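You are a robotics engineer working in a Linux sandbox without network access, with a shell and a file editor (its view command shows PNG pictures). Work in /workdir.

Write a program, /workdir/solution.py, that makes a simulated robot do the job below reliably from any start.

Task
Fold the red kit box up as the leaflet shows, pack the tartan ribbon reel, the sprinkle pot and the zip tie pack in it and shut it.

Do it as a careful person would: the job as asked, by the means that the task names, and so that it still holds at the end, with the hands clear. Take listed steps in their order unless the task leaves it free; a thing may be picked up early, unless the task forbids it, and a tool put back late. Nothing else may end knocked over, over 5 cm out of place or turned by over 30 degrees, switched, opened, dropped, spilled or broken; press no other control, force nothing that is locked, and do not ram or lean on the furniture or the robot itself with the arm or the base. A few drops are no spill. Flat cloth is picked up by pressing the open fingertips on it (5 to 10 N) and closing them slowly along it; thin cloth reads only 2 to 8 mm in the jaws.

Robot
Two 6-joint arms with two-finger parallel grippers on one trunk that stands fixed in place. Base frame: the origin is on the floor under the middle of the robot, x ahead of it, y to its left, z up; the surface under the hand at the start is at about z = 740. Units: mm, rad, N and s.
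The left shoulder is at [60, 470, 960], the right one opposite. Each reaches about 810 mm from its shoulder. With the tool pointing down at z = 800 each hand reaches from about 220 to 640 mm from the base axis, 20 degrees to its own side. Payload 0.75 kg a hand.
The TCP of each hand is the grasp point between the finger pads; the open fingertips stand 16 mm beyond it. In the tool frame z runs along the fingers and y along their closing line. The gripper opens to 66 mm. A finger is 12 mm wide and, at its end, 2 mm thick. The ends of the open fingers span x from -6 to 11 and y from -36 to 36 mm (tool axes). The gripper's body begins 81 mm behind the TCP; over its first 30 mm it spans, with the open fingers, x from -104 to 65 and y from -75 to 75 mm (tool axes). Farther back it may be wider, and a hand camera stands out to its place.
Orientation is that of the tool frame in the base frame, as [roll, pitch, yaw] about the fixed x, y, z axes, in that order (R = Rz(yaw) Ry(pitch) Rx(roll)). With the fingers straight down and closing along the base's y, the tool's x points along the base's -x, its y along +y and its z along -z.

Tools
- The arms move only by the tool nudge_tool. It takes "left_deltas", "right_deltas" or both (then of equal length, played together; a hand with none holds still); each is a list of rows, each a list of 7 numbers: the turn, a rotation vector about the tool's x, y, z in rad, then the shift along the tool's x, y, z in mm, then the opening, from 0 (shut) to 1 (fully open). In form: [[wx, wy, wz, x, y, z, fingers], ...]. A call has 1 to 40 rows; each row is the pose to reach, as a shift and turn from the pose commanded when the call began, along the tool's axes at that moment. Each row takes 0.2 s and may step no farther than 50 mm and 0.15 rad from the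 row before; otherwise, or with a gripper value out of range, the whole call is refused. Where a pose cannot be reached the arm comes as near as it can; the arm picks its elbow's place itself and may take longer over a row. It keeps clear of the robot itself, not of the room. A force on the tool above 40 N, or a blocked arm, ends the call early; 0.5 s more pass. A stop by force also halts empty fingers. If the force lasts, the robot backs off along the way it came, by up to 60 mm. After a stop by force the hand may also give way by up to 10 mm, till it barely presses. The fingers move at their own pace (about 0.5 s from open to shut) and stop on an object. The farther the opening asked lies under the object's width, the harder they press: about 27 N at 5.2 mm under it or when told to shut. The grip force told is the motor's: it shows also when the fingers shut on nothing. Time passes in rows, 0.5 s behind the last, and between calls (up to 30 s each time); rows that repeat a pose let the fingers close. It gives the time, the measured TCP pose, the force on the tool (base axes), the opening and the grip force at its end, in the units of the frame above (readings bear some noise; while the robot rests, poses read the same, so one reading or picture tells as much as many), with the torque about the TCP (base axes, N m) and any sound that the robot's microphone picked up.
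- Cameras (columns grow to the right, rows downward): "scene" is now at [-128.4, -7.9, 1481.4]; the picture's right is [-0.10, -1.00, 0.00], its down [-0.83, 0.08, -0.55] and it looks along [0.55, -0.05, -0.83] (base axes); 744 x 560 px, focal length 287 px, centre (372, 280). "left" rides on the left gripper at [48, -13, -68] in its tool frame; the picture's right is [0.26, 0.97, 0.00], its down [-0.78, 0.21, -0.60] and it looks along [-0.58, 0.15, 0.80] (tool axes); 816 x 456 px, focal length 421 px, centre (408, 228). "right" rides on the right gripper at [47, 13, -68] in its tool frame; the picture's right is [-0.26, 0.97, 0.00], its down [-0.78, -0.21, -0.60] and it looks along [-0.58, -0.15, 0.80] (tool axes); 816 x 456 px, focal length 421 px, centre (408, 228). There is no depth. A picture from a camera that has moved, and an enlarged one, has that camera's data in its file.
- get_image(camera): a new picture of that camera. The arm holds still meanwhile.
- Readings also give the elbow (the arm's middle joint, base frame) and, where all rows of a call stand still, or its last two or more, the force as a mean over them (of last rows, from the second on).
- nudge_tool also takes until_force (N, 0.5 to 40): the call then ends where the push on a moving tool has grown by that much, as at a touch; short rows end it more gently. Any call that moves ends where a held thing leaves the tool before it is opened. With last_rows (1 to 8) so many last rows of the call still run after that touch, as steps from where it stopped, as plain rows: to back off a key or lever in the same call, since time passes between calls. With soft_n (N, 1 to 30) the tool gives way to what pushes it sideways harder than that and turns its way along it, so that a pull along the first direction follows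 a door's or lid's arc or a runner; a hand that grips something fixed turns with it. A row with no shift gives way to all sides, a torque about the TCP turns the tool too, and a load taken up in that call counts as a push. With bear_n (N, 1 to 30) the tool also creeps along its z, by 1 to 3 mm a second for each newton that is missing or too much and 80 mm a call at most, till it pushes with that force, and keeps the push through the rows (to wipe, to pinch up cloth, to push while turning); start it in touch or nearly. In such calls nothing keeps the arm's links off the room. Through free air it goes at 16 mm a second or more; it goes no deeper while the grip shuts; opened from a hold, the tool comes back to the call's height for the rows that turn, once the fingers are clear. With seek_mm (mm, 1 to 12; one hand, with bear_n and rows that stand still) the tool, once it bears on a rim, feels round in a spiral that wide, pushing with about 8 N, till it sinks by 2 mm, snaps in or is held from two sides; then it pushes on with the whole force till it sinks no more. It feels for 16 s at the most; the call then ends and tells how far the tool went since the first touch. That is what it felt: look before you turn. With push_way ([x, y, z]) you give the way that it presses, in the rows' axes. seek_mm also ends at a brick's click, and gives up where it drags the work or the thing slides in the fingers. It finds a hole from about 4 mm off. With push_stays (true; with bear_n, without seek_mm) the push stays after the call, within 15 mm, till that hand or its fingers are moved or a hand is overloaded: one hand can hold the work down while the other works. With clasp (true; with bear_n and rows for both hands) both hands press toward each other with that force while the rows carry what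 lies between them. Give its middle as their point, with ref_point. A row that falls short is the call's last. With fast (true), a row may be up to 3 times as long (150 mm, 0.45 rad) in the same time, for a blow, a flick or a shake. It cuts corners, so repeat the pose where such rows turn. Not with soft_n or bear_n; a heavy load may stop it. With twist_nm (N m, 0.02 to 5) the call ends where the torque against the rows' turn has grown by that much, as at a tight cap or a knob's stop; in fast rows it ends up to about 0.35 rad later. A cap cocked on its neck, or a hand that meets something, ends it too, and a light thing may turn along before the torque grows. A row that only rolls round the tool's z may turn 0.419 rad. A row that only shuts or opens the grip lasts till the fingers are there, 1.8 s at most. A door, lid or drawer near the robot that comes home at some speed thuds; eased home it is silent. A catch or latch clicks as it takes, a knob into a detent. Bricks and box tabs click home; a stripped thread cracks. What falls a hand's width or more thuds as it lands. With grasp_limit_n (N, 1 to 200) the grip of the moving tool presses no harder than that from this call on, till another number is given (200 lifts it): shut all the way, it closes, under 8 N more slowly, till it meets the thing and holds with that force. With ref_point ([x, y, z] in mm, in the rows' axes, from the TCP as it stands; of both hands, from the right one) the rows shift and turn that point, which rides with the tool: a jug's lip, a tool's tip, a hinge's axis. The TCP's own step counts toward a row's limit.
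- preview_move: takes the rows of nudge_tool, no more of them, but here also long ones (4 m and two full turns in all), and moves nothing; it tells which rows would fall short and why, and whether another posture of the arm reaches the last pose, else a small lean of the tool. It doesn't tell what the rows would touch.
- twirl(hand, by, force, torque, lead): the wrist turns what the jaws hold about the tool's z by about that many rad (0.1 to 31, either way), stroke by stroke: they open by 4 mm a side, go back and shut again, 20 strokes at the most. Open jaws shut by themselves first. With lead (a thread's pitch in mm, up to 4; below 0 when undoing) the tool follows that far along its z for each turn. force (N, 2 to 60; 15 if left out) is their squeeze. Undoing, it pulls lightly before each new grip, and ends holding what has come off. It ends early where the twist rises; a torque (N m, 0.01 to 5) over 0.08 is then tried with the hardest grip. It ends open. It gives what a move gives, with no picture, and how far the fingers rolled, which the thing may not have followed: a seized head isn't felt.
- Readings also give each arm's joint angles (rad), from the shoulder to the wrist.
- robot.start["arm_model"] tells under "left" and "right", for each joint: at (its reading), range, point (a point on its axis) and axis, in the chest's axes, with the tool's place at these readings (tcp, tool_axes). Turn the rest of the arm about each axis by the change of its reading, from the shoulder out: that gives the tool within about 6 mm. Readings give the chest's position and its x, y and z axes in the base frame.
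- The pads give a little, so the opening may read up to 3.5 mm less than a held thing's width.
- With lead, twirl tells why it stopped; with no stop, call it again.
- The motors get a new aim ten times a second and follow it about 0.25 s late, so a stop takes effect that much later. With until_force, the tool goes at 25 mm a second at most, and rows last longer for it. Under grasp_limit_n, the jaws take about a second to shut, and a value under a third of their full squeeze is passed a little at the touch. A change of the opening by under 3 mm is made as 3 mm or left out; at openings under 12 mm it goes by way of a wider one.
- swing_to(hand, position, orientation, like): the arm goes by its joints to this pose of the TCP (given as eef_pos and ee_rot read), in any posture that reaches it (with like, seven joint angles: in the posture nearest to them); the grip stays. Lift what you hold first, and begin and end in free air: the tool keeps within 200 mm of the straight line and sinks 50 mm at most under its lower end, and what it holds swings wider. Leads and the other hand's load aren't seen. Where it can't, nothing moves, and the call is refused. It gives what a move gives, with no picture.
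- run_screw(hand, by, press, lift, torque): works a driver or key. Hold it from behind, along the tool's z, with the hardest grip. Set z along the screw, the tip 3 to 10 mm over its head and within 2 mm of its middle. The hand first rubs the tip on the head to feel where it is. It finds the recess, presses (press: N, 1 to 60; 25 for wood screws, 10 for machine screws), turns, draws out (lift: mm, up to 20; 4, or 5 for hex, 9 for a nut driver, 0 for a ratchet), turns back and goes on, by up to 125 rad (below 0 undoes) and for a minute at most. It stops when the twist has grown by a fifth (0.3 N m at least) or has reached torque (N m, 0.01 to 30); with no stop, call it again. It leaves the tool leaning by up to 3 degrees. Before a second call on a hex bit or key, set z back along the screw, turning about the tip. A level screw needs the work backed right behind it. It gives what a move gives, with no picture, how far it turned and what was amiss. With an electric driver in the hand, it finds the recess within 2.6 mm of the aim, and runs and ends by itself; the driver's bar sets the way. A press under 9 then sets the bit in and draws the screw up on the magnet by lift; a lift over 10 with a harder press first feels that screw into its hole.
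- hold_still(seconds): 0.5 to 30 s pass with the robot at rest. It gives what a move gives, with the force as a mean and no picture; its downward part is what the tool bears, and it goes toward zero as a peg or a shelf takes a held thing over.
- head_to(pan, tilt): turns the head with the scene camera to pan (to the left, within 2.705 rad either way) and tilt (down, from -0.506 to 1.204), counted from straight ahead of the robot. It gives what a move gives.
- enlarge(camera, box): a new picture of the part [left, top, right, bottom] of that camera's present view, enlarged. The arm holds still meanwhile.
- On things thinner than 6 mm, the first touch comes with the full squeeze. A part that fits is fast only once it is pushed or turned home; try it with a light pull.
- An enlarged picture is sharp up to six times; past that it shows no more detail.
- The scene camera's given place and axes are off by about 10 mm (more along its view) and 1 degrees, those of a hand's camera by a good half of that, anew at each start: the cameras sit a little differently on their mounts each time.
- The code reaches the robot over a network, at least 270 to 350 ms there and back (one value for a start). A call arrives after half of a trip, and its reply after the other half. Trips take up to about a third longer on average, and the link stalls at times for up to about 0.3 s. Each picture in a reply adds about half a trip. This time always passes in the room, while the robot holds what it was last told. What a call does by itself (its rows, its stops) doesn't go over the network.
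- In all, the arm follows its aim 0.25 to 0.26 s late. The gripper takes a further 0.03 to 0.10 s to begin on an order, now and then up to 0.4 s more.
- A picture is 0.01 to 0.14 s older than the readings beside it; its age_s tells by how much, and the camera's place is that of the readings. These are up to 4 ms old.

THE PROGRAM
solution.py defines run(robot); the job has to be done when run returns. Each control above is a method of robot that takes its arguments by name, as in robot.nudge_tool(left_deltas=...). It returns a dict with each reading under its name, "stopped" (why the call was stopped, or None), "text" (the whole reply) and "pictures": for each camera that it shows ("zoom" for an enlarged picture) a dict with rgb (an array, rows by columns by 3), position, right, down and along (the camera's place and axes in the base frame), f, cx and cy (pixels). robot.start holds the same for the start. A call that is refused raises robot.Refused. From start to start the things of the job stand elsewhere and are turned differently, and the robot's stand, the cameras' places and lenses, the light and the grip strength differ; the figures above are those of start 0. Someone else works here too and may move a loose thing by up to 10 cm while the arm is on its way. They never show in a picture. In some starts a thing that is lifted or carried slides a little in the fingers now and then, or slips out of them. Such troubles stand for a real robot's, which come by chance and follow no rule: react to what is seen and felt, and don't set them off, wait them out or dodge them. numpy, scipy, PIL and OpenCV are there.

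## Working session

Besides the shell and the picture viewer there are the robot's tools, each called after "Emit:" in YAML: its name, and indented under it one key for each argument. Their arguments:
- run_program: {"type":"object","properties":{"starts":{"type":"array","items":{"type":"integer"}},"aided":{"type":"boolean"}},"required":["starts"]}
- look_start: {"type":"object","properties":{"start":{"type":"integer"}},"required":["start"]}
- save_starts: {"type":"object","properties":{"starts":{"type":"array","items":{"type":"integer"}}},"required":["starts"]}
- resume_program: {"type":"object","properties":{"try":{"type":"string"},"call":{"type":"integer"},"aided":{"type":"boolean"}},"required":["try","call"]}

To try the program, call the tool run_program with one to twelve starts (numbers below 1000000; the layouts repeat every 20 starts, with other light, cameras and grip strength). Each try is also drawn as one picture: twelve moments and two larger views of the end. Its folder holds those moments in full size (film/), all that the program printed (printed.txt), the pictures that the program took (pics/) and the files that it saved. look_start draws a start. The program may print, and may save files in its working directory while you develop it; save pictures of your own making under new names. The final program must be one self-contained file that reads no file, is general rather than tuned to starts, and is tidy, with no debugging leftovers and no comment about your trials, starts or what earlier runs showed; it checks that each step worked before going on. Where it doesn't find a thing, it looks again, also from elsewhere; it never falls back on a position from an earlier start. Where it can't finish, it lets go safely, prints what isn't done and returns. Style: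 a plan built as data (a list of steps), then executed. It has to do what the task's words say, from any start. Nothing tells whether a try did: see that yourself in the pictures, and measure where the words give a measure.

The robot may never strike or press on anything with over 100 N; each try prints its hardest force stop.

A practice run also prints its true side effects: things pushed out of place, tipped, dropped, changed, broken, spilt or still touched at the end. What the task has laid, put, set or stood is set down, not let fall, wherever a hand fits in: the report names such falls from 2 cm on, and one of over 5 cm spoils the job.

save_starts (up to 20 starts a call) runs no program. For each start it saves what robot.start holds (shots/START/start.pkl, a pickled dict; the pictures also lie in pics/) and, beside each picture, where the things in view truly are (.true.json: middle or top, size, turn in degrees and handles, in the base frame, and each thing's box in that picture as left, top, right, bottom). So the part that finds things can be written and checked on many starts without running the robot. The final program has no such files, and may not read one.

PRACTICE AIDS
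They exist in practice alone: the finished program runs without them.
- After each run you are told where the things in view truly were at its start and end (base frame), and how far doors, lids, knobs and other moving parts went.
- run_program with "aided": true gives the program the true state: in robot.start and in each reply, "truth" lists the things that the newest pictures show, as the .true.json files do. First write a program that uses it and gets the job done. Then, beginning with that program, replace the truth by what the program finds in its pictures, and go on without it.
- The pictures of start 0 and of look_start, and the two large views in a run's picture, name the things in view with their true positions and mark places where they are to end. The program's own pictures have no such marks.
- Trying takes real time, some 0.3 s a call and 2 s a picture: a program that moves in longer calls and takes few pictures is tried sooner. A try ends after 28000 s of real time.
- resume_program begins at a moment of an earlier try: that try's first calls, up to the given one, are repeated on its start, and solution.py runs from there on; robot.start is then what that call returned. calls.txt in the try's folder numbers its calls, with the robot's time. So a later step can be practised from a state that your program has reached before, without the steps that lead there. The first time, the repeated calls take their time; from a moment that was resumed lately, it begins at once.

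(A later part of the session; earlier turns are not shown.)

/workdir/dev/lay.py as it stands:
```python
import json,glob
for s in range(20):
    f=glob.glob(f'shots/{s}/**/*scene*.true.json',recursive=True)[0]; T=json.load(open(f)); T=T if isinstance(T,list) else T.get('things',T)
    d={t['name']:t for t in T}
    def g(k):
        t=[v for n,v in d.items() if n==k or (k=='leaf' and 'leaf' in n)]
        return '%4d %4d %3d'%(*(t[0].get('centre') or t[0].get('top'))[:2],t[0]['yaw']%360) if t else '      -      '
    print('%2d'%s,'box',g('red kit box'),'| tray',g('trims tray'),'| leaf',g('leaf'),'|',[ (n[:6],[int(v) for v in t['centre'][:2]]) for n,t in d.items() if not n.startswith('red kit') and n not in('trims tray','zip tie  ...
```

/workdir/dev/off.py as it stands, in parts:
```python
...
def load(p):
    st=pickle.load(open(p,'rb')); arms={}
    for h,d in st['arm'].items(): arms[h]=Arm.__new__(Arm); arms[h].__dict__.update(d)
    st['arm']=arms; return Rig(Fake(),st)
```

View /workdir/pics/m.png

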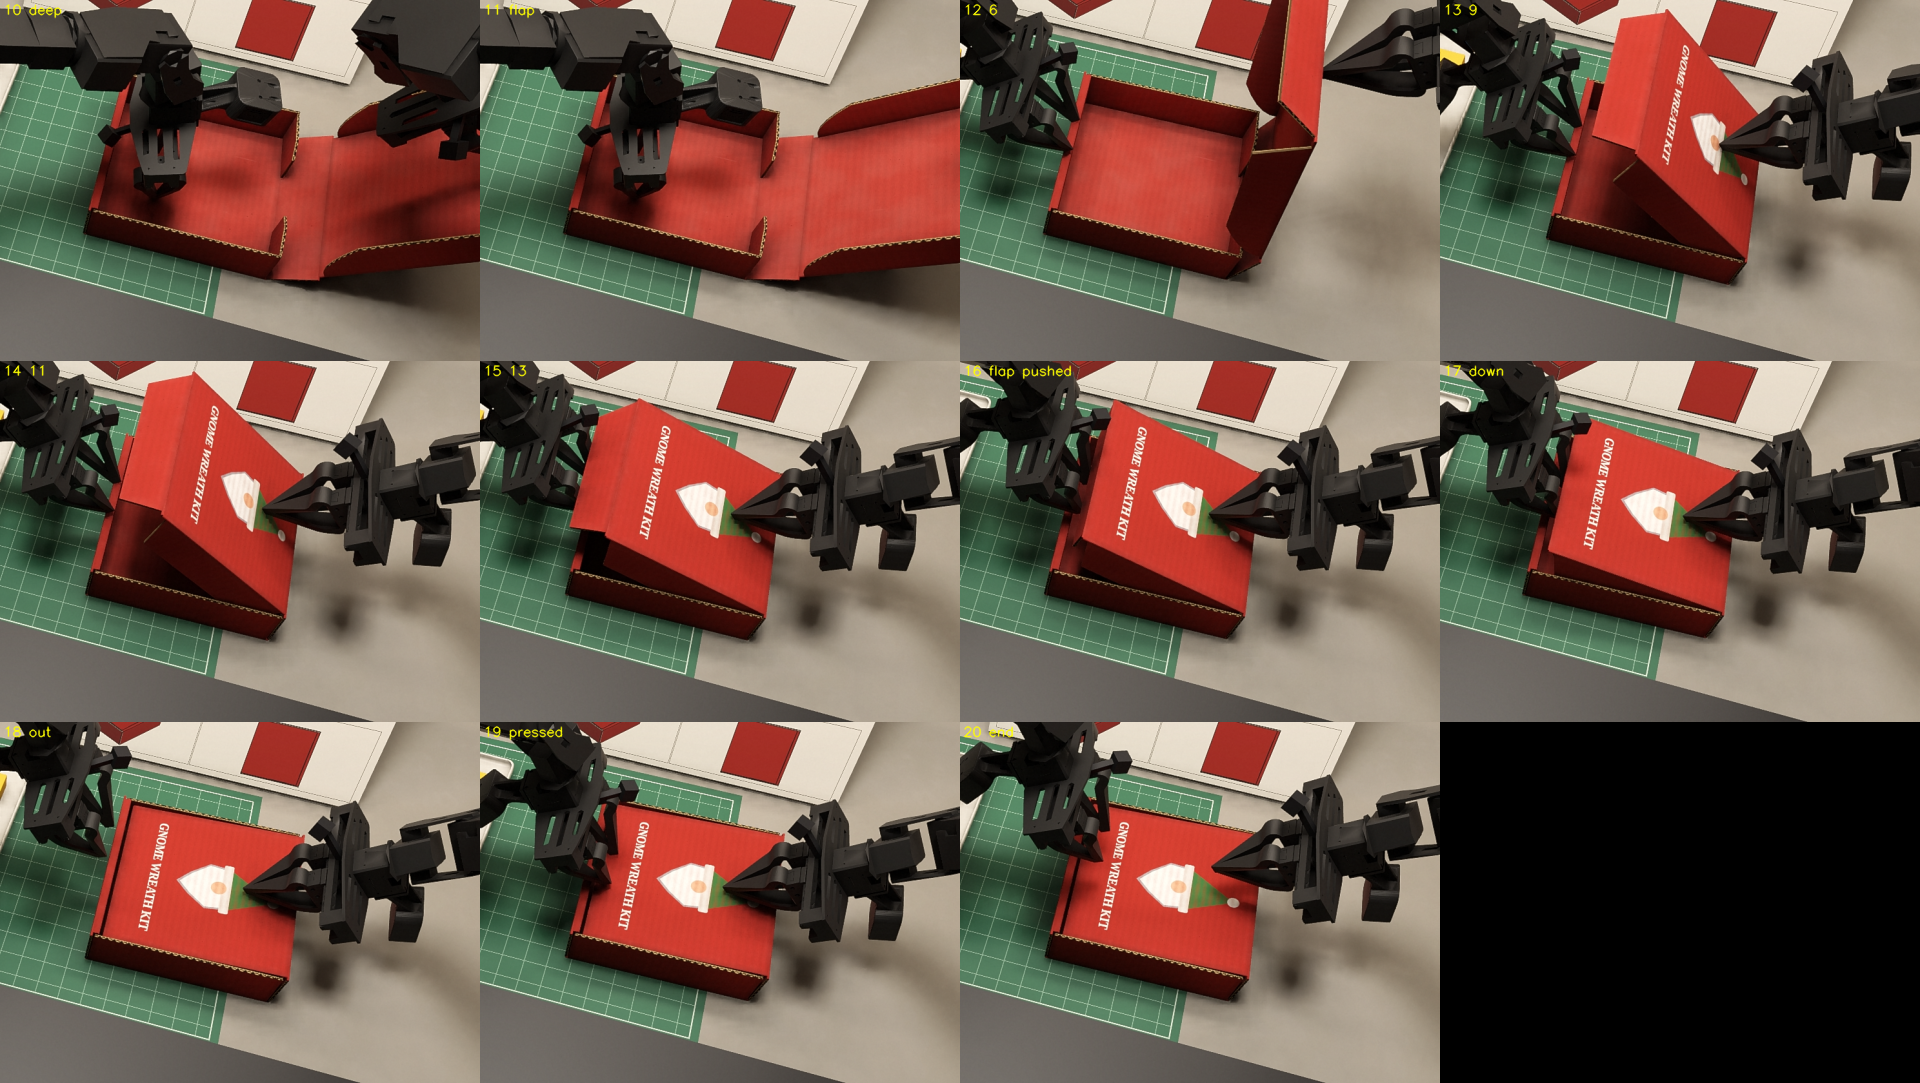

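```bash
cd /workdir && cat dev/flat.py dev/fing.py dev/cal.py dev/tools.py
```

```text
import cv2
from scipy.optimize import least_squares
HALF=[(0,-207.5),(35,-207.5),(37,-210.5),(69,-210.5),(71,-207.5),(90.3,-207.5),(93,-159.5),(93,-152.6),(97.5,-152.6),None,
 (99.5,-152.6),(99.5,-157.3),(134.5,-157.3),(144.3,-138),(144.3,-98.3),(146.6,-98.3),(146.6,98.3),(144.6,98.3),(144.6,137),(135,156.3),(99.3,156.3),None,
 (92,158.5),(100,160),(109,166),(117.5,176),(126,189.5),(134.5,206),(134.5,322.5),(92,338.5),(92,346),(86.5,346),(75.5,389),(0,389),None,
 (34.5,-97),(34.5,-92.5),(71,-92.5),(71,-97),(34.5,-97)]
def flat_samples(gap=4.0):
    P=[];N=[]
    for a,b in zip(HALF[:-1],HALF[1:]):
        if a is None or b is None: continue
        a=np.array(a,float);b=np.array(b,float);l=np.linalg.norm(b-a)
        if l<4: continue
        n=max(1,int(l/gap)); t=(np.arange(n)+.5)/n; d=(b-a)/l
        for s in(1,-1):
            P.append((a+t[:,None]*(b-a))*[s,1]); N.append(np.tile([d[1]*s,-d[0]],(n,1)))
    P=np.concatenate(P);N=np.concatenate(N)
    return np.c_[P,np.full(len(P),3.0)],np.c_[N,np.zeros(len(N))]
def cam_pose(p): return pose(np.array([p['right'],p['down'],p['along']]).T,p['position'])
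def proj(p,C,X):
    d=(X-C[:3,3])@C[:3,:3]; z=np.maximum(d[...,2],1)
    return np.stack([p['cx']+p['f']*d[...,0]/z,p['cy']+p['f']*d[...,1]/z],-1)
def twist(x): return pose(Rot.from_rotvec(x[:3]).as_matrix(),x[3:6])
def samp(im,uv):
    uv=(uv-0.5).astype(np.float32); return cv2.remap(im,uv[...,0],uv[...,1],cv2.INTER_LINEAR,borderMode=cv2.BORDER_REPLICATE)
def prep(p):
    im=cv2.GaussianBlur(p['rgb'].astype(np.float32),(0,0),0.8)
    red=im[...,0]-im[...,1]; tot=im.sum(2)
    card=((red>0.18*tot+6)&(im[...,0]>70)).astype(np.uint8)
    dark=cv2.morphologyEx((im.max(2)<62).astype(np.uint8),cv2.MORPH_OPEN,np.ones((9,9),np.uint8))
    dark=cv2.dilate(dark,np.ones((9,9),np.uint8))
    return dict(red=red,card=card,dark=dark)
def match(p,F,C,P,N,reach):
    uv=proj(p,C,P); t=proj(p,C,P+np.cross(N,[0,0,1.])*.5)-uv; n=np.c_[t[:,1],-t[:,0]]; n/=np.linalg.norm(n,axis=1)[:,None]+1e-9
    n*=np.sign(((proj(p,C,P+N*.5)-uv)*n).sum(1))[:,None]
    h,w=F['red'].shape; ok=(uv[:,0]>3)&(uv[:,0]<w-3)&(uv[:,1]>3)&(uv[:,1]<h-3)&((P-C[:3,3])@C[:3,2]>30)
    i=np.nonzero(ok)[0]
    if len(i)==0: return i,uv[i],n[i]
    s=np.arange(-reach-3,reach+3.1,1.0); pts=uv[i,None]+s[None,:,None]*n[i,None]
    v=samp(F['red'],pts); card=samp(F['card'].astype(np.float32),pts); dark=samp(F['dark'].astype(np.float32),pts)
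    g=v[:,2:-4]-v[:,4:-2]
    good=(card[:,:-6]>.9)&(card[:,6:]<.1)&(dark[:,3:-3]<.1)&(g>12)&(v[:,6:]<0.45*v[:,:-6])
    good&=(pts[:,3:-3,0]>3)&(pts[:,3:-3,0]<w-3)&(pts[:,3:-3,1]>3)&(pts[:,3:-3,1]<h-3)
    sc=np.where(good,g/(1+(s[3:-3]/reach)**2),0); k=sc.argmax(1); r=np.arange(len(i)); keep=(sc[r,k]>0)&(k>0)&(k<sc.shape[1]-1)
    k=np.clip(k,1,sc.shape[1]-2); a,b,c=g[r,k-1],g[r,k],g[r,k+1]
    off=s[3:-3][k]+np.clip(0.5*(a-c)/np.minimum(a-2*b+c,-1e-3),-1,1)
    return i[keep],(uv[i]+off[:,None]*n[i])[keep],n[i][keep]
def fit_cam(p,C,reaches=(60,40,25,12,6,4),prior=(0.1,20)):
    F=prep(p); P,N=flat_samples(2.0); x=np.zeros(6); sg=np.array([prior[0]]*3+[prior[1]]*3)
    for reach in reaches:
        i,m,n=match(p,F,C@twist(x),P,N,reach)
        if len(i)<10: return None
        f=lambda x:np.r_[((proj(p,C@twist(x),P[i])-m)*n).sum(1),x/sg*min(reach/4,6)]
        o=least_squares(f,x,loss='cauchy',f_scale=reach/6,x_scale=sg); x=o.x
    cov=np.linalg.inv(o.jac.T@o.jac)
    return C@twist(x),(i,m,n),np.sqrt(np.mean(np.minimum(o.fun[:-6]**2,4))),np.sqrt(np.diag(cov))
def overlay(p,C,M=None):
    im=p['rgb'].copy(); P,N=flat_samples(2.0)
    for u in proj(p,C,P[(P-C[:3,3])@C[:3,2]>30]): cv2.circle(im,(int(u[0]),int(u[1])),1,(0,255,255),-1)
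    if M is not None:
        for u in M[1]: cv2.circle(im,(int(u[0]),int(u[1])),1,(0,0,255),-1)
    return im
FINGER=np.array([-2.84,7.06,-0.19,1.56,0.365,0.194,0.459,0.103,15.62])
def finger_pts(F,side,gap,back=38):
    x0,x1,y0,y1,sx0,sx1,sy1,sy0,z=F
    return np.array([[x,side*(gap/2+y),z-d] for d in(0,back) for x in(x0-sx0*d,x1+sx1*d) for y in(y0+sy0*d,y1+sy1*d)])
def finger_edges(p,M,F,gap):
    out=[]
    for side in(1,-1):
        uv=proj(p,M,finger_pts(F,side,gap)); H=cv2.convexHull(uv.astype(np.float32),returnPoints=False)[:,0]
        out+=[(side,a,b) for a,b in zip(H,np.roll(H,-1)) if min(a,b)<4]
    return out
def finger_match(p,M,F,gap,reach):
    im=cv2.GaussianBlur(p['rgb'].max(2).astype(np.float32),(0,0),.8); h,w=im.shape; out=[]; s=np.arange(-reach-3,reach+3.1)
    for side,a,b in finger_edges(p,M,F,gap):
        uv=proj(p,M,finger_pts(F,side,gap)); d=uv[b]-uv[a]; l=np.linalg.norm(d); n=np.array([d[1],-d[0]])/l
        if n@(uv[a]-uv.mean(0))<0: n=-n
        k=int(min(l/3,25))
        if k<1: continue
        c=uv[a]+((np.arange(k)+.5)/k)[:,None]*d; c=c[(c[:,0]>reach)&(c[:,0]<w-reach)&(c[:,1]>reach)&(c[:,1]<h-reach)]
        if not len(c): continue
        v=samp(im,c[:,None]+s[None,:,None]*n); g=v[:,2:-4]*-1+v[:,4:-2]
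        sc=np.where((v[:,:-6]<70)&(v[:,6:]>v[:,:-6]+45),g,0); j=sc.argmax(1); r=np.arange(len(c)); ok=(sc[r,j]>0)&(j>0)&(j<sc.shape[1]-1); j=np.clip(j,1,sc.shape[1]-2)
        off=s[3:-3][j]+np.clip(.5*(g[r,j-1]-g[r,j+1])/np.minimum(g[r,j-1]-2*g[r,j]+g[r,j+1],-1e-3),-1,1)
        if ok.any(): out.append((side,a,b,(c+off[:,None]*n)[ok]))
    return out
def finger_res(p,M,F,gap,matches):
    U={s:proj(p,M,finger_pts(F,s,gap)) for s in(1,-1)}; out=[np.zeros(0)]
    for side,a,b,m in matches:
        d=U[side][b]-U[side][a]; out.append((m-U[side][a])@np.array([d[1],-d[0]])/np.linalg.norm(d))
    return np.concatenate(out)
PARK={'left':pose(DOWN,[330,480,1000]),'right':pose(DOWN,[330,-560,1000])}
def boxpose(x): return pose(rz(x[2]),[x[0],x[1],740])
def solve_mount(a,pics):
    x=np.zeros(6); sg=np.r_[[.012]*3,[4]*3]
    for reach in(30,14,6,3):
        FM=[finger_match(p,a.mount0@twist(x),FINGER,gap,reach) for p,gap in pics]
        o=least_squares(lambda x:np.concatenate([finger_res(p,a.mount0@twist(x),FINGER,gap,m) for (p,gap),m in zip(pics,FM)]+[x/sg]),x,x_scale=sg,loss='cauchy',f_scale=reach/4); x=o.x
    a.mount=a.mount0@twist(x); print(a.h,'mount',np.degrees(x[:3]).round(2),x[3:].round(1),len(o.fun),o.fun.std().round(2))
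def solve_cal(g,views,x0):
    P,N=flat_samples(2.0); sg=np.r_[15,15,.03,np.tile(np.r_[[.02]*6,.005,.005,.001,2,2,1],2)]
    def f(x):
        I=inv(boxpose(x)); Y={'left':x[3:15],'right':x[15:]}
        return np.concatenate([((proj(p,I@fk(h,q+Y[h][:6])@twist(Y[h][6:])@g.arm[h].mount,P[i])-m)*n).sum(1)*np.sqrt(12/len(i)) for h,p,q,(i,m,n) in views]+[(x-x0)/sg*0.7])
    o=least_squares(f,x0,x_scale=sg); x=o.x; g.B=boxpose(x)
    for h,y in(('left',x[3:15]),('right',x[15:])): g.arm[h].offs=y[:6]; g.arm[h].tool=twist(y[6:])
    return x,np.sqrt(np.mean(o.fun**2)*len(o.fun)/12/len(views))
def pick_views(g,h,count):
    rng=np.random.default_rng(0); a=g.arm[h]; P,N=flat_samples(8.0); P=P@g.B[:3,:3].T+g.B[:3,3]; C=[]; K=dict(f=421,cx=408,cy=228)
    while len(C)<60:
        R=orient(rng.uniform(-150,150),rng.uniform(0,35),rng.uniform(0,360)); p=(g.B@[rng.uniform(-130,130),rng.uniform(-200,200),rng.uniform(70,170),1])[:3]; T=pose(R,p); q=ik(h,T)
        if margin(q)<0.3 or q[2]<0.6 or q[4]<0.5 or p[0]<270 or (T@[0,0,-200,1])[0]<230 or margin(ik(h,raised(T,max(880,p[2]))))<0.2: continue
        uv=proj(K,T@a.mount,P); vis=(uv[:,0]>0)&(uv[:,0]<816)&(uv[:,1]>0)&(uv[:,1]<np.where(np.abs(uv[:,0]-408)<130,456,110))&((P-(T@a.mount)[:3,3])@(T@a.mount)[:3,2]>50)
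        if vis.sum()>55: C.append((T,q))
    info=np.eye(6)*1e-3; out=[]
    for k in range(count):
        Js=[jac(h,q)*np.array([1,1,1,.1,.1,.1])[:,None] for T,q in C]
        i=int(np.argmax([np.linalg.slogdet(info+J.T@J)[1] for J in Js])); info+=Js[i].T@Js[i]; out.append(C.pop(i))
    return [T for T,q in sorted(out,key=lambda c:c[1][5])]
def calibrate(g,b0):
    x0=np.r_[b0,np.zeros(24)]; g.B=boxpose(x0); views=[]
    for h in SIGN: g.swing(h,PARK[h])
    flat=g.zoom((g.B@[0,90,0,1])[:3],360,'flat')
    for h in('right','left'):
        a=g.arm[h]; pics=[]
        for k,T in enumerate(pick_views(g,h,8)):
            travel(g,h,T,880,grip=[1,.6][k%2],hold=3); p=g.shot(h,'cal'); pics.append((p,g.r[h+'_opening']))
            if k in(1,7): solve_mount(a,pics)
            q=ik(h,cam_pose(p)@inv(a.mount0),q6(g.r,h)); o=fit_cam(p,inv(g.B)@fk(h,q+a.offs)@a.tool@a.mount)
            if o is None or o[2]>0.6: print('bad view'); continue
            views.append((h,p,q,o[1])); x,rms=solve_cal(g,views,x0)
        print(h,len(views),round(rms,2))
        travel(g,h,PARK[h],900)
    print('box',x[:2].round(1),np.degrees(x[2]).round(2),[(np.degrees(y[:9]).round(2),y[9:].round(1)) for y in(x[3:15],x[15:])])
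    o=fit_cam(flat,inv(g.B)@cam_pose(flat),prior=(0.02,10)); g.scene=g.B@o[0]
def unit(v): v=np.array(v,float); return v/np.linalg.norm(v)
def frame(z,y):
    z=unit(z); y=unit(np.array(y,float)-z*(z@np.array(y,float))); return np.array([np.cross(y,z),y,z]).T
def tan(a): return np.tan(np.radians(a))
def put(g,R,p,off=(2.1,0,15.6)):
    """tool pose with the tool point off at box point p, box orientation R"""
    return g.B@pose(R,np.array(p,float)-R@np.array(off,float))
def raised(T,z): return pose(T[:3,:3],[T[0,3],T[1,3],z])
def travel(g,h,T,z=870,grip=None,hold=0):
    a=g.arm[h]; G=a.goal(); P=g.path(h,[raised(G,max(z,G[2,3]))],30); U=raised(T,max(z,T[2,3]))
    A=ik(h,P[-1],a.q); Bq=ik(h,U); assert margin(Bq)>0.03,(h,Bq)
    n=int(max(np.abs(A-Bq).max()/0.11,np.linalg.norm(U[:3,3]-P[-1][:3,3])/38))+1
    P+=[fk(h,A+(Bq-A)*k/n) for k in range(1,n+1)]+fill(U,T,22,.1)+[T]*hold
    g.play({h:P},{} if grip is None else {h:grip})
def angles(g):
    out={}
    for t in g.log[-1]['truth'] or []:
        if 'now' in t and abs(t['now'])>0: out[t['name'][12:]]=t['now']
        if t['name']=='red kit box': out['box']=(*t['centre'],t['yaw'],t['tilt'])
    return out
def tipbox(g,h,off=(2.1,0,15.6)): return (inv(g.B)@g.where(h)@[*off,1])[:3].round(1)
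def look(g,tag,p=(0,0,0),half=170,hand=None):
    if hand: g.shot(hand,tag)
    g.zoom((g.B@[*p,1])[:3],half,tag); print(tag,angles(g))
def arc(c,r,a0,a1,n,u):
    """points about the hinge point c; u is the flat panel's direction"""
    return [np.array(c,float)+r*(np.cos(a)*np.array(u,float)+np.sin(a)*np.array([0,0,1.])) for a in np.radians(np.linspace(a0,a1,n))]
def bdir(g,v): return g.B[:3,:3]@np.array(v,float)
def hold(g,h,R,p,N=10):
    travel(g,h,put(g,R,[p[0],p[1],16]),grip=0); g.move(h,put(g,R,[p[0],p[1],4]),step=4)
    g.play({h:[g.arm[h].goal()]*4},{},{h:[[0,0,-N*k/3] for k in(1,2,3,3)]}); print('hold',tipbox(g,h),g.r[h+'_wrist_force'])
def rebox(g):
    t=[t for t in g.log[-1]['truth'] if t['name']=='red kit box']
    if t: g.B=boxpose([t[0]['centre'][0],t[0]['centre'][1],np.radians(t[0]['yaw'])])
def pick(g,h,R,p,off):
    best=None
    for s in(1,-1):
        Rr=R@np.diag([s,s,1.]); o=(off[0],off[1]*s,off[2]); q=ik(h,put(g,Rr,p,o))
        if q is not None and (best is None or abs(q[5])<best[0]): best=(abs(q[5]),Rr,o)
    return best[1:]
def span(g,A,Bp,x,s=1):
    """tool pose and opening with the two fingertips at box points A and Bp; x = hinge direction"""
    A=np.array(A,float);Bp=np.array(Bp,float); y=unit(Bp-A); z=np.cross(x,y); z=z if z[2]<0 else -z
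    return put(g,frame(z,s*y),(A+Bp)/2),np.linalg.norm(Bp-A)/66
def under(c,u,L,a,th,d):
    """fingertip place that holds a panel (hinge c, flat direction u, length L) at angle a from below"""
    u=np.array(u,float); up=np.array([0,0,1.]); a=np.radians(a); t=np.radians(th+6)
    e=np.cos(a)*u+np.sin(a)*up; n=np.sin(a)*u-np.cos(a)*up; f=-np.sin(t)*u-np.cos(t)*up
    return np.array(c,float)+L*e+1.5*n+d*(f if a+t<np.pi/2 else -e)
```

```bash
cd /workdir && cat dev/moves.py dev/e12.py dev/e16.py dev/e17.py; python3 dev/lay.py
```

```text
def corner(R):
    """The x of the fingertip's lower corner."""
    return -2.84 if R[2,0]>0.02 else 7.06 if R[2,0]<-0.02 else 2.1
def scooper(u,lean,flip,tilt=4.5):
    """Key maker for the finger whose inner face pushes an edge that points along u."""
    R=frame(-u*tan(tilt)-np.cross(UP,u)*tan(lean)-UP,flip*u)
    return lambda p,push=(0,0,0),step=6,gap=62,rest=0:key(R,[p[0],p[1],max(p[2],-1)],[corner(R),flip*gap/2,15.6],gap,push,step,rest)
def crack_keys(K,c,u,L,force,top):
    """Lifts a flat panel's edge by friction until its crease keeps a little of the bend."""
    def at(a,step):
        e=np.cos(np.radians(a))*u+np.sin(np.radians(a))*UP; n=np.sin(np.radians(-a))*u+np.cos(np.radians(a))*UP
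        return K(c+L*e-2.3*n,-force*(1-a/120)*e+min(1,a/13)*230/L*n,step)
    p=c+L*u-2.5*UP; high=p+7*u+(L*np.sin(np.radians(top))+4)*UP
    keys=[K(high),K(p+7*u,-3*UP,5,rest=1),K(p,-force/2*u-3*UP,2),K(p,-force*u-2*UP,2),at(1.5,.5)]+[at(a,L/22) for a in np.linspace(6,top,4)]
    return keys,[keys[-1]._replace(push=keys[-1].push/4),K(high,step=8)]
def crack(g,h,make,force):
    for attempt in range(4):
        keys,back=make(force+2*attempt); reach(g,h,keys); stroke(g,h,keys[1:]); felt=g.r[h+'_grasp_force']; print('   felt',felt,miss(g,h).round(1),end=' '); stroke(g,h,back); truth(g,'cracked')
        if felt>0.8: return
    raise Stuck('the edge slips off the finger')
def behind(F,p,u,depth):
    """Fingertip place and push that hold a panel (pose F, edge point p, flat direction u) from its outer side."""
    e=F[:3,:3]@u; n=F[:3,2]; steep=e@u<0.1
    return apply(F,p)-depth*(e if steep else UP+0.1*u),n if steep else -u
def side_keys(name,y,lean,flip,later,force=18,now=0,top=147):
    s=1 if name=='right' else -1; u=np.array([s,0,0.]); K=scooper(u,s*lean,flip)
    at=lambda a:behind(frames({**FLAT,name+' side':a})[name+' side'],[s*146.6,later,0],u,11)
    keys=[K([s*153.6,later,30]),K([s*153.6,later,-1],-2*UP,5,rest=1),K([s*146.6,later,-1],-8*u-UP,3)] if now<25 else[K(at(now)[0]+10*u+z*UP,gap=44) for z in(36,0)]
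    for a,push in((20,9),(30,8),(45,7),(60,6),(75,6),(90,6),(105,7),(120,8),(135,8),(top,9)):
        p,n=at(a); keys+=[K(p,push*n,5,62-a/6)]*(a>now)
    return *crack_keys(K,np.array([s*96.4,y,1.5]),u,50.2,force,32),keys,[K(at(a)[0],step=10,gap=40) for a in(125,100,78)]+[K([s*116,later,66],step=10,gap=40)]
def fold_side(g,name,top=147):
    s=1 if name=='right' else -1; skip=[name+n for n in(' side',' front ear',' back ear')]; ys=(-80,-40,0,40,80)
    tags=[(h,(y,lean*SIGN[h],flip,np.clip(y+on*SIGN[h],-85,85))) for h,y,lean,flip,on in product(SIGN,ys,(0,4,8),(1,-1),(0,45))]
    work=[(h,sum(side_keys(name,*t),[]),(t[1]/3)**2+abs(t[3]-t[0])/60,t) for h,t in tags]
    w,hold=best_pair(ranked(g,work,skip,least=2,count=80),holds(g,SIGN,[(-s*x,y) for y in ys for x in(45,)],21),lambda w,h:((w[0]-h[0][1])/20)**2)
    press(g,hold); h=w[1]
    if g.A[name+' side']<3: crack(g,h,lambda force:side_keys(name,*w[3],force)[:2],18)
    over,back=side_keys(name,*w[3],now=g.A[name+' side'],top=top)[2:]
    reach(g,h,over); stroke(g,h,over[1:]); settle(g,h,2,2); g.call('hold_still',seconds=12); truth(g,'  deep'); stroke(g,h,back); truth(g,name+' side'); let_go(g,hold[1])
def ear_keys(g,h,name,end,first,last,lean,flip,top=147):
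    s=1 if name=='right' else -1; e=1 if end=='back' else -1; start=g.A[f'{name} {end} ear']
    way=lambda a:np.array([-s*np.sin(np.radians(a)),e*np.cos(np.radians(a)),0])
    home=unit(([s*96,e*98,0]-apply(inv(g.B),shoulder(h)))*[1,1,0])*tan(lean)
    def K(a,z=0,step=7,rest=0):
        yaw=np.interp(a,(10,120),(first,last)); off=np.radians(max(a,0)-yaw); slope=0.38 if flip*s*e*off>0 else 0.23
        n=way(max(a,0)+90); R=frame(home+n*max(0,0.14+slope*abs(np.sin(off))-home@n)-UP,-flip*way(yaw+90))
        return key(R,np.array([s*96.4,e*98.3,z+12])+42*way(a)-3*way(a+90),tip(58,flip),58,step=step,rest=rest)
    return [K(start-20,56),K(start-20,5)]+[K(a,np.interp(a,(50,top),(5,-3))) for a in np.linspace(start,top,10)]+[K(top,-4,rest=20),K(120,-6),K(95,-8),K(66,-8),K(66,56,12)]
def bearing(g,h,p):
    d=(inv(g.B)@[*shoulder(h),1])[:2]-p; return np.degrees(np.arctan2(d[1],d[0]))
def fold_ear(g,name,end):
    skip=[name+' side',f'{name} {end} ear']; work=[]; e=1 if end=='back' else -1; s=1 if name=='right' else -1
    work=[(h,ear_keys(g,h,name,end,*t),abs(t[1]-75)/30+(t[2]/25)**2,t) for h in SIGN for t in product((0,20),(60,75,88),(0,20,35),(1,-1))]
    w,hold=best_pair(ranked(g,work,skip),holds(g,SIGN,[(0,-e*y) for y in(0,50)]+[(-s*30,-e*50)],7))
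    press(g,hold); reach(g,w[1],w[2]); stroke(g,w[1],w[2][1:-4]); truth(g,'  deep'); stroke(g,w[1],w[2][-4:]); truth(g,f'{name} {end} ear'); let_go(g,hold[1])
ROLL=('front wall','wall top','inner wall')
def roll(*a): return frames({**FLAT,**dict(zip(ROLL,a))})['inner wall']
def front_keys(x,lean,flip):
    u=np.array([0,-1.,0]); K=scooper(u,lean,flip); end=210.5 if 35<abs(x)<71 else 207.5
    keys=[K([x,-end-9,40]),K([x,-end-9,-1],-3*UP,6,rest=1),K([x,-end,-1],-8*u-2*UP,2)]
    for a,depth,force,step in(((3,1,1),1,9,2),((10,5,4),2,9,4),((22,14,8),4,7,6),((40,24,10),8,5,7),((56,30,10),12,4,7),((68,36,10),14,4,7)):
        p,n=behind(roll(*a),[x,-end,0],u,depth+end-207.5); keys.append(K(p,force*n+1.5*UP,step))
    back=[K(behind(roll(*a),[x,-end,0],u,14)[0],step=12) for a in((45,26,6),(26,20,2),(12,14,0))]
    return keys,back+[K([x,-end-12,50],step=12)]
def jaws(a,b,side,flip,push=(0,0,0),step=5,squeeze=0,rest=0):
    """Key with the two fingertips at a and b, the tool leaning to the side about the line between them."""
    a=np.array(a,float); b=np.array(b,float); y=unit(b-a); R=turn(y,side)@frame(-UP,y)
    R=turn(y,side)@frame(-UP+y*y[2],flip*y); return key(R,(a+b)/2,tip(0),max(0,np.linalg.norm(b-a)-squeeze),push,step,rest)
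def on(a,r,x): return apply(roll(*a),[x,-159.5-r,0])
def tuck_keys(x,side,flip):
    keys=[]
    def K(b,lean,gap,push=(0,0,0),step=6): return jaws(b-gap*np.array([0,np.cos(np.radians(lean)),np.sin(np.radians(lean))]),b,side,flip,push,step)
    keys+=[K(np.array([x,-216,z]),22,.5,step=9) for z in(70,14)]
    for a,r,lean,gap,f in(((5,25,0),30,28,.5,1),((25,30,0),30,38,30,2),((45,38,0),32,45,54,2),((65,42,2),36,45,54,2),((83,46,4),38,45,54,2),((86,56,8),35,35,52,3),((84,64,16),32,22,54,4),((83,70,28),32,12,56,6)):
        keys.append(K(on(a,r,x),lean,gap,f*unit(roll(*a)[:3,2]-UP)))
    for y,z,dz,f in((-66,37,2,7),(-66,24,3,7),(-66,12,3,7),(-66,3,3,5),(-80,3,2,1),(-92,3,1,0)): keys.append(jaws([x,-105,z+dz],[x,y,z],side,flip,[0,0,-f],step=4))
    return keys+[keys[-1]._replace(gap=0,rest=5)],[keys[-1]._replace(gap=30,rest=2),keys[-1]._replace(gap=30,T=lifted(keys[-1].T,62),step=12)]
def fold_front(g):
    skip=list(ROLL)+[n for n in FLAT if 'front ear' in n]; xs=(-20,0,20,53,80)
    work=[('left',sum(front_keys(*t),[]),(t[1]/4)**2+(t[0]/60)**2,t) for t in product(xs,(0,4,8),(1,-1))]
    w,hold=best_pair(ranked(g,work,skip),holds(g,['right'],[(x,y) for x in(0,20,45) for y in(30,65)],15),lambda w,h:((w[0]-h[0][0])/20)**2)
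    press(g,hold); truth(g,'held'); K,back=front_keys(*w[3])
    for attempt in range(3):
        reach(g,'left',K)
        for a,b in((1,2),(2,3),(3,5),(5,9)): stroke(g,'left',K[a:b]); print('  ',b,miss(g,'left').round(1),g.r['left_grasp_force'],end='')
        stroke(g,'left',back); print(); truth(g,'front up')
        if g.A['front wall']+g.A['wall top']>20: break
    g.mark('up')
def tuck(g):
    K,out=tuck_keys(0,0,-1); reach(g,'left',K)
    for a,b in((1,10),(10,11),(11,12),(12,13),(13,14),(14,15),(15,16),(16,17)): stroke(g,'left',K[a:b]); print(b,miss(g,'left').round(1),g.r['left_opening'],g.r['left_grasp_force'],end=' '); truth(g,'')
    g.mark('pinched')
    stroke(g,'left',out); truth(g,'tucked'); let_go(g,'right'); print(miss(g,'left'),miss(g,'right'))
def drag(g,goal):
    D=inv(g.B)@goal; mid=[between(np.eye(4),D,t) for t in np.linspace(0,1,steps(np.eye(4),D,12,.04)+1)[1:]]; work={h:[] for h in SIGN}
    for h,spots in(('left',[(x,-y) for x in(-60,0,60) for y in(70,130,180)]),('right',[(x,y) for x in(-60,0,60) for y in(70,130,230)])):
        for p in spots:
            if p[1]<-100 and g.A['front wall']>5 or p[1]>100 and g.A['back wall']>5: continue
            d=(inv(g.B)@[*shoulder(h),1])[:2]-p; home=np.degrees(np.arctan2(d[1],d[0]))
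            for lean,swing,flip in product((6,20,35),(-45,0,45),(1,-1)):
                K=hold_keys(leaning(lean,home+swing,flip),p,0,11); K+=[K[-1]._replace(T=M@K[-1].T,step=30) for M in mid]
                work[h].append((h,K,(lean/30)**2-abs(p[1])/200,(p,lean,swing,flip)))
    pair=best_pair(ranked(g,work['left']),ranked(g,work['right'])); K={o[1]:o[2] for o in pair}
    for h in K: reach(g,h,K[h])
    together(g,{h:k[1:3] for h,k in K.items()}); together(g,{h:k[3:] for h,k in K.items()})
    together(g,{h:[k[-1]._replace(push=k[-1].push*f,rest=1) for f in(.5,0)]+[k[-1]._replace(T=lifted(k[-1].T,25),push=np.zeros(3),step=10)] for h,k in K.items()})
    g.B=goal; truth(g,'dragged')
def run(robot):
    g=restore(robot); g.A=dict(FLAT); cheat_things(g,(682,-47,269),(399,225,178))
    try:
        fold_side(g,'left'); drag(g,boxpose([388,-90,np.radians(180)])); fold_side(g,'right'); g.mark('sides')
        for n,e in product(('left','right'),('front','back')): fold_ear(g,n,e)
        g.mark('ears'); fold_front(g); tuck(g); g.mark('front')
    except Stuck as e: print('STUCK',e)
    finally: g.save()
def run(robot):
    g=restore(robot)
    try:
        drag(g,boxpose([370,-90,np.pi])); fold_side(g,'left',156); g.mark('sides')
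        for n,e in product(('left','right'),('back','front')): fold_ear(g,n,e)
        g.mark('ears'); fold_front(g); tuck(g); g.mark('front')
    except Stuck as e: print('STUCK',e)
    finally: g.save()
def run(robot):
    g=restore(robot); a=g.arm['left']
    try:
        for n in(6,4,3,2):
            g.play({'left':[a.goal()]*10},grasp_limit_n=n); print(n,g.r['left_opening'],g.r['left_grasp_force'],end=' '); truth(g,'')
        stroke(g,'left',tuck_keys(0,0,-1)[1][:1]); truth(g,'open')
        stroke(g,'left',tuck_keys(0,0,-1)[1][1:],grasp_limit_n=200); truth(g,'out')
        K=[k._replace(T=lifted(k.T,51)) for k in hold_keys(jaws([0,-105,3],[0,-92,3],0,-1).T[:3,:3]@rz(0),(0,-98.5),0,18)]
        stroke(g,'left',[K[0]._replace(rest=3)]); stroke(g,'left',K[1:]); print(tipbox(g,'left')); truth(g,'pressed'); let_go(g,'left'); let_go(g,'right'); truth(g,'done'); g.mark('front')
    except Stuck as e: print('STUCK',e)
    finally: g.save()
 0 box  321  -69 160 | tray  515  258  91 | leaf       -       | [('towel', [430, 433])]
 1 box  410 -230 165 | tray  416  136 272 | leaf       -       | [('towel', [480, 333])]
 2 box  318 -115 197 | tray  460  251  93 | leaf       -       | [('towel', [430, 433])]
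 3 box  358 -177 163 | tray  402  147 269 | leaf       -       | []
 4 box  290 -155 166 | tray  417  180  96 | leaf  622 -226 277 | [('towel', [430, 383])]
 5 box  429 -118 186 | tray  417  196 277 | leaf       -       | [('towel', [530, 384])]
 6 box  360 -143 159 | tray  414  167 264 | leaf       -       | [('towel', [430, 383])]
 7 box  400 -136 180 | tray  383  240 276 | leaf       -       | [('towel', [480, 433])]
 8 box  327 -245 183 | tray  419   92 100 | leaf       -       | [('towel', [430, 283])]
 9 box  407 -102 212 | tray  415  201 263 | leaf       -       | [('towel', [530, 383])]
10 box  380 -127 177 | tray  394  258 268 | leaf       -       | [('towel', [480, 433])]
11 box  304 -124 161 | tray  381  188 264 | leaf       -       | [('towel', [430, 383])]
12 box  331 -275 170 | tray  463   92 268 | leaf       -       | []
13 box  331  -87 160 | tray  393  222 271 | leaf       -       | []
14 box  374  -83 180 | tray  399  225 268 | leaf       -       | [('towel', [480, 433])]
15 box  375 -118 195 | tray  390  196 265 | leaf       -       | [('towel', [430, 383])]
16 box  358  -45 155 | tray  486  281  82 | leaf       -       | [('towel', [480, 483])]
17 box  292 -130 151 | tray  424  185  89 | leaf       -       | [('towel', [430, 383])]
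18 box  416  -93 151 | tray  391  297 278 | leaf       -       | [('towel', [480, 483])]
19 box  439 -287 179 | tray  465   77 273 | leaf  707 -277 270 | []
```

```bash
cd /workdir && cat dev/off.py; python3 - <<'E'
import pickle,glob,json
for f in sorted(glob.glob('runs/*/log.pkl')):
    L=pickle.load(open(f,'rb')); print(f[5:-8],len(L),sum(e['cam']=='scene' for e in L),end=' | ')
print()
L=pickle.load(open('runs/056_start14/log.pkl','rb'))
for e in L:
    print(e['tag'],e['pic']['rgb'].shape,round(e['pic']['f']),{''.join(w[0] for w in t['name'][12:].split()):round(t['now']) for t in e['truth'] if 'now' in t and abs(t['now'])>1})
print([t for t in L[5]['truth'] if t['name'] in('red kit box','red kit box right side','zip tie pack')])
import collections
c=collections.Counter()
for f in glob.glob('shots/*/pics/*scene.true.json'):
    J=json.load(open(f)); J=J if isinstance(J,list) else J.get('things',J)
    for t in J: c[t['name']]+=1
print(c)
E
which black autopep8 yapf pyflakes pycodestyle flake8; python3 -c "import numba" ; python3 -V; nproc
```

```text
# usage: from off import *; g=load('runs/X/state_y.pkl')
import pickle,os,sys
os.chdir('/workdir')
src=''.join(open('dev/%s.py'%n).read() for n in 'kin flat rig fing cal tools model plan moves lid'.split())
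exec(src)
class Fake:
    start=None
def load(p):
    st=pickle.load(open(p,'rb')); arms={}
    for h,d in st['arm'].items(): arms[h]=Arm.__new__(Arm); arms[h].__dict__.update(d)
    st['arm']=arms; return Rig(Fake(),st)
004_start14 64 12 | 005_start16 5 5 | 008_start14 11 1 | 009_start14 21 10 | 010_start14 13 1 | 011_start14 17 1 | 012_start14 22 1 | 013_start14 18 12 | 014_start14 9 1 | 015_start14 9 1 | 016_start14 19 2 | 017_start14 13 5 | 018_start14 12 3 | 019_start14 0 0 | 020_start14 18 2 | 021_start14 15 14 | 022_start14 15 15 | 023_start14 13 13 | 024_start14 2 2 | 025_start14 3 3 | 026_start14 6 6 | 027_start14 9 9 | 028_start14 9 9 | 029_start14 12 10 | 030_start14 3 3 | 031_start14 7 7 | 032_start14 13 7 | 033_start14 7 7 | 034_start14 24 21 | 035_start14 11 11 | 036_start14 11 8 | 037_start14 23 23 | 038_start14 12 12 | 039_start14 12 12 | 040_start14 1 1 | 041_start14 8 8 | 042_start14 10 10 | 043_start14 8 8 | 044_start14 2 2 | 045_start14 13 13 | 046_start14 7 7 | 047_start14 0 0 | 048_start14 11 11 | 049_start14 10 10 | 050_start14 0 0 | 051_start14 7 7 | 052_start14 11 11 | 053_start14 8 8 | 054_start14 8 8 | 055_start14 0 0 | 056_start14 23 23 | 057_start14 3 3 | 058_start14 8 8 | 059_start14 7 7 | 060_start14 9 9 | 061_start14 21 21 | 062_start14 3 3 | 063_start14 21 21 | 
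dragged (560, 744, 3) 1164 {'lfe': -8, 'lbe': -8}
  deep (560, 744, 3) 1164 {'lbe': -77, 'rs': 92, 'ls': 161, 'rfe': -32, 'rbe': -32, 'lfe': -78}
left side (560, 744, 3) 1158 {'rs': 92, 'lbe': -44, 'ls': 96, 'rfe': -32, 'rbe': -32, 'lfe': -44}
  deep (560, 744, 3) 1158 {'lbe': 148, 'ls': 91, 'rs': 92, 'rfe': -32, 'lfe': -44, 'rbe': -32}
left back ear (560, 744, 3) 1164 {'lbe': 86, 'rs': 92, 'rfe': -32, 'ls': 91, 'lfe': -44, 'rbe': -32}
  deep (560, 744, 3) 1164 {'lfe': 150, 'ls': 92, 'rs': 92, 'rbe': -32, 'lbe': 86, 'rfe': -32}
left front ear (560, 744, 3) 1164 {'lfe': 87, 'rs': 92, 'rbe': -32, 'lbe': 86, 'ls': 92, 'rfe': -32}
  deep (560, 744, 3) 1164 {'rbe': 149, 'rs': 89, 'lfe': 87, 'ls': 92, 'lbe': 86, 'rfe': -32}
right back ear (560, 744, 3) 1171 {'rbe': 87, 'lfe': 87, 'ls': 92, 'rs': 89, 'lbe': 86, 'rfe': -32}
  deep (560, 744, 3) 1171 {'rfe': 144, 'lbe': 86, 'rs': 90, 'ls': 92, 'rbe': 87, 'lfe': 87}
right front ear (560, 744, 3) 1171 {'lbe': 86, 'rfe': 84, 'ls': 92, 'rbe': 87, 'lfe': 87, 'rs': 90}
held (560, 744, 3) 1171 {'rbe': 87, 'rfe': 84, 'lbe': 86, 'rs': 90, 'lfe': 87, 'ls': 92}
front up (560, 744, 3) 1171 {'rbe': 87, 'lbe': 86, 'rs': 90, 'rfe': 84, 'ls': 92, 'lfe': 87}
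front up (560, 744, 3) 1164 {'iw': 1, 'rbe': 87, 'wt': 9, 'fw': 30, 'lbe': 86, 'rs': 88, 'rfe': 84, 'ls': 91, 'lfe': 88}
 (560, 744, 3) 1164 {'wt': 84, 'iw': 10, 'fw': 86, 'rbe': 87, 'lfe': 90, 'rfe': 91, 'lbe': 86, 'rs': 88, 'ls': 91}
 (560, 744, 3) 1164 {'wt': 89, 'iw': 35, 'fw': 86, 'rbe': 87, 'lfe': 90, 'rfe': 89, 'lbe': 86, 'rs': 90, 'ls': 91}
 (560, 744, 3) 1164 {'iw': 41, 'wt': 97, 'fw': 88, 'rbe': 87, 'lfe': 90, 'rfe': 90, 'lbe': 86, 'rs': 90, 'ls': 91}
 (560, 744, 3) 1164 {'iw': 50, 'fw': 88, 'wt': 97, 'rbe': 87, 'rfe': 90, 'lfe': 90, 'lbe': 86, 'rs': 90, 'ls': 91}
 (560, 744, 3) 1164 {'iw': 50, 'fw': 88, 'wt': 97, 'rbe': 87, 'rfe': 90, 'lfe': 90, 'lbe': 86, 'rs': 90, 'ls': 91}
 (560, 744, 3) 1164 {'iw': 63, 'fw': 89, 'wt': 97, 'rbe': 87, 'rfe': 90, 'lfe': 90, 'lbe': 86, 'rs': 90, 'ls': 91}
 (560, 744, 3) 1164 {'fw': 89, 'iw': 104, 'wt': 71, 'rbe': 87, 'rfe': 90, 'lfe': 90, 'lbe': 86, 'rs': 90, 'ls': 91}
 (560, 744, 3) 1164 {'fw': 90, 'iw': 111, 'wt': 69, 'rbe': 87, 'rfe': 90, 'lfe': 90, 'lbe': 86, 'rs': 90, 'ls': 91}
tucked (560, 744, 3) 1171 {'iw': 61, 'wt': 56, 'rbe': 87, 'fw': 52, 'lfe': 88, 'rfe': 87, 'lbe': 86, 'rs': 90, 'ls': 91}
[{'name': 'red kit box', 'centre': [376.0, -89.0, 741.0], 'size': [193.0, 203.0, 3.0], 'yaw': -180.0, 'tilt': 0, 'foot_top_z': [740.0, 743.0]}, {'name': 'zip tie pack', 'centre': [479.0, 222.0, 754.0], 'size': [110.0, 36.0, 20.0], 'yaw': -92.0, 'tilt': 0, 'foot_top_z': [744.0, 764.0]}, {'name': 'red kit box right side', 'centre': [280.0, -90.0, 767.0], 'moves': 'turns', 'axis': [-0.01, 1.0, 0.0], 'pivot': [279.0, -90.0, 741.0], 'now': 91.9, 'shut_open': [90.0, 0.0]}]
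Counter({'red kit box': 20, 'tartan ribbon reel': 20, 'red kit box inside': 20, 'sprinkle pot': 20, 'zip tie pack': 20, 'red kit box left side': 20, 'red kit box back wall': 20, 'trims tray': 20, 'red kit box front wall': 19, 'red kit box wall top': 19, 'red kit box inner wall': 19, 'red kit box right side': 18, 'red kit box left front ear': 18, 'red kit box right front ear': 18, 'towel': 16, 'red kit box left back ear': 12, 'red kit box right back ear': 12, 'red kit box lid': 4, 'red kit box left lid wing': 2, 'leaflet': 2, 'red kit box right lid wing': 1})
Python 3.13.15
2which: no black in (/usr/local/sbin:/usr/local/bin:/usr/sbin:/usr/bin:/sbin:/bin)
which: no autopep8 in (/usr/local/sbin:/usr/local/bin:/usr/sbin:/usr/bin:/sbin:/bin)
which: no yapf in (/usr/local/sbin:/usr/local/bin:/usr/sbin:/usr/bin:/sbin:/bin)
which: no pyflakes in (/usr/local/sbin:/usr/local/bin:/usr/sbin:/usr/bin:/sbin:/bin)
which: no pycodestyle in (/usr/local/sbin:/usr/local/bin:/usr/sbin:/usr/bin:/sbin:/bin)
which: no flake8 in (/usr/local/sbin:/usr/local/bin:/usr/sbin:/usr/bin:/sbin:/bin)
Traceback (most recent call last):
  File "<string>", line 1, in <module>
    import numba
ModuleNotFoundError: No module named 'numba'
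```

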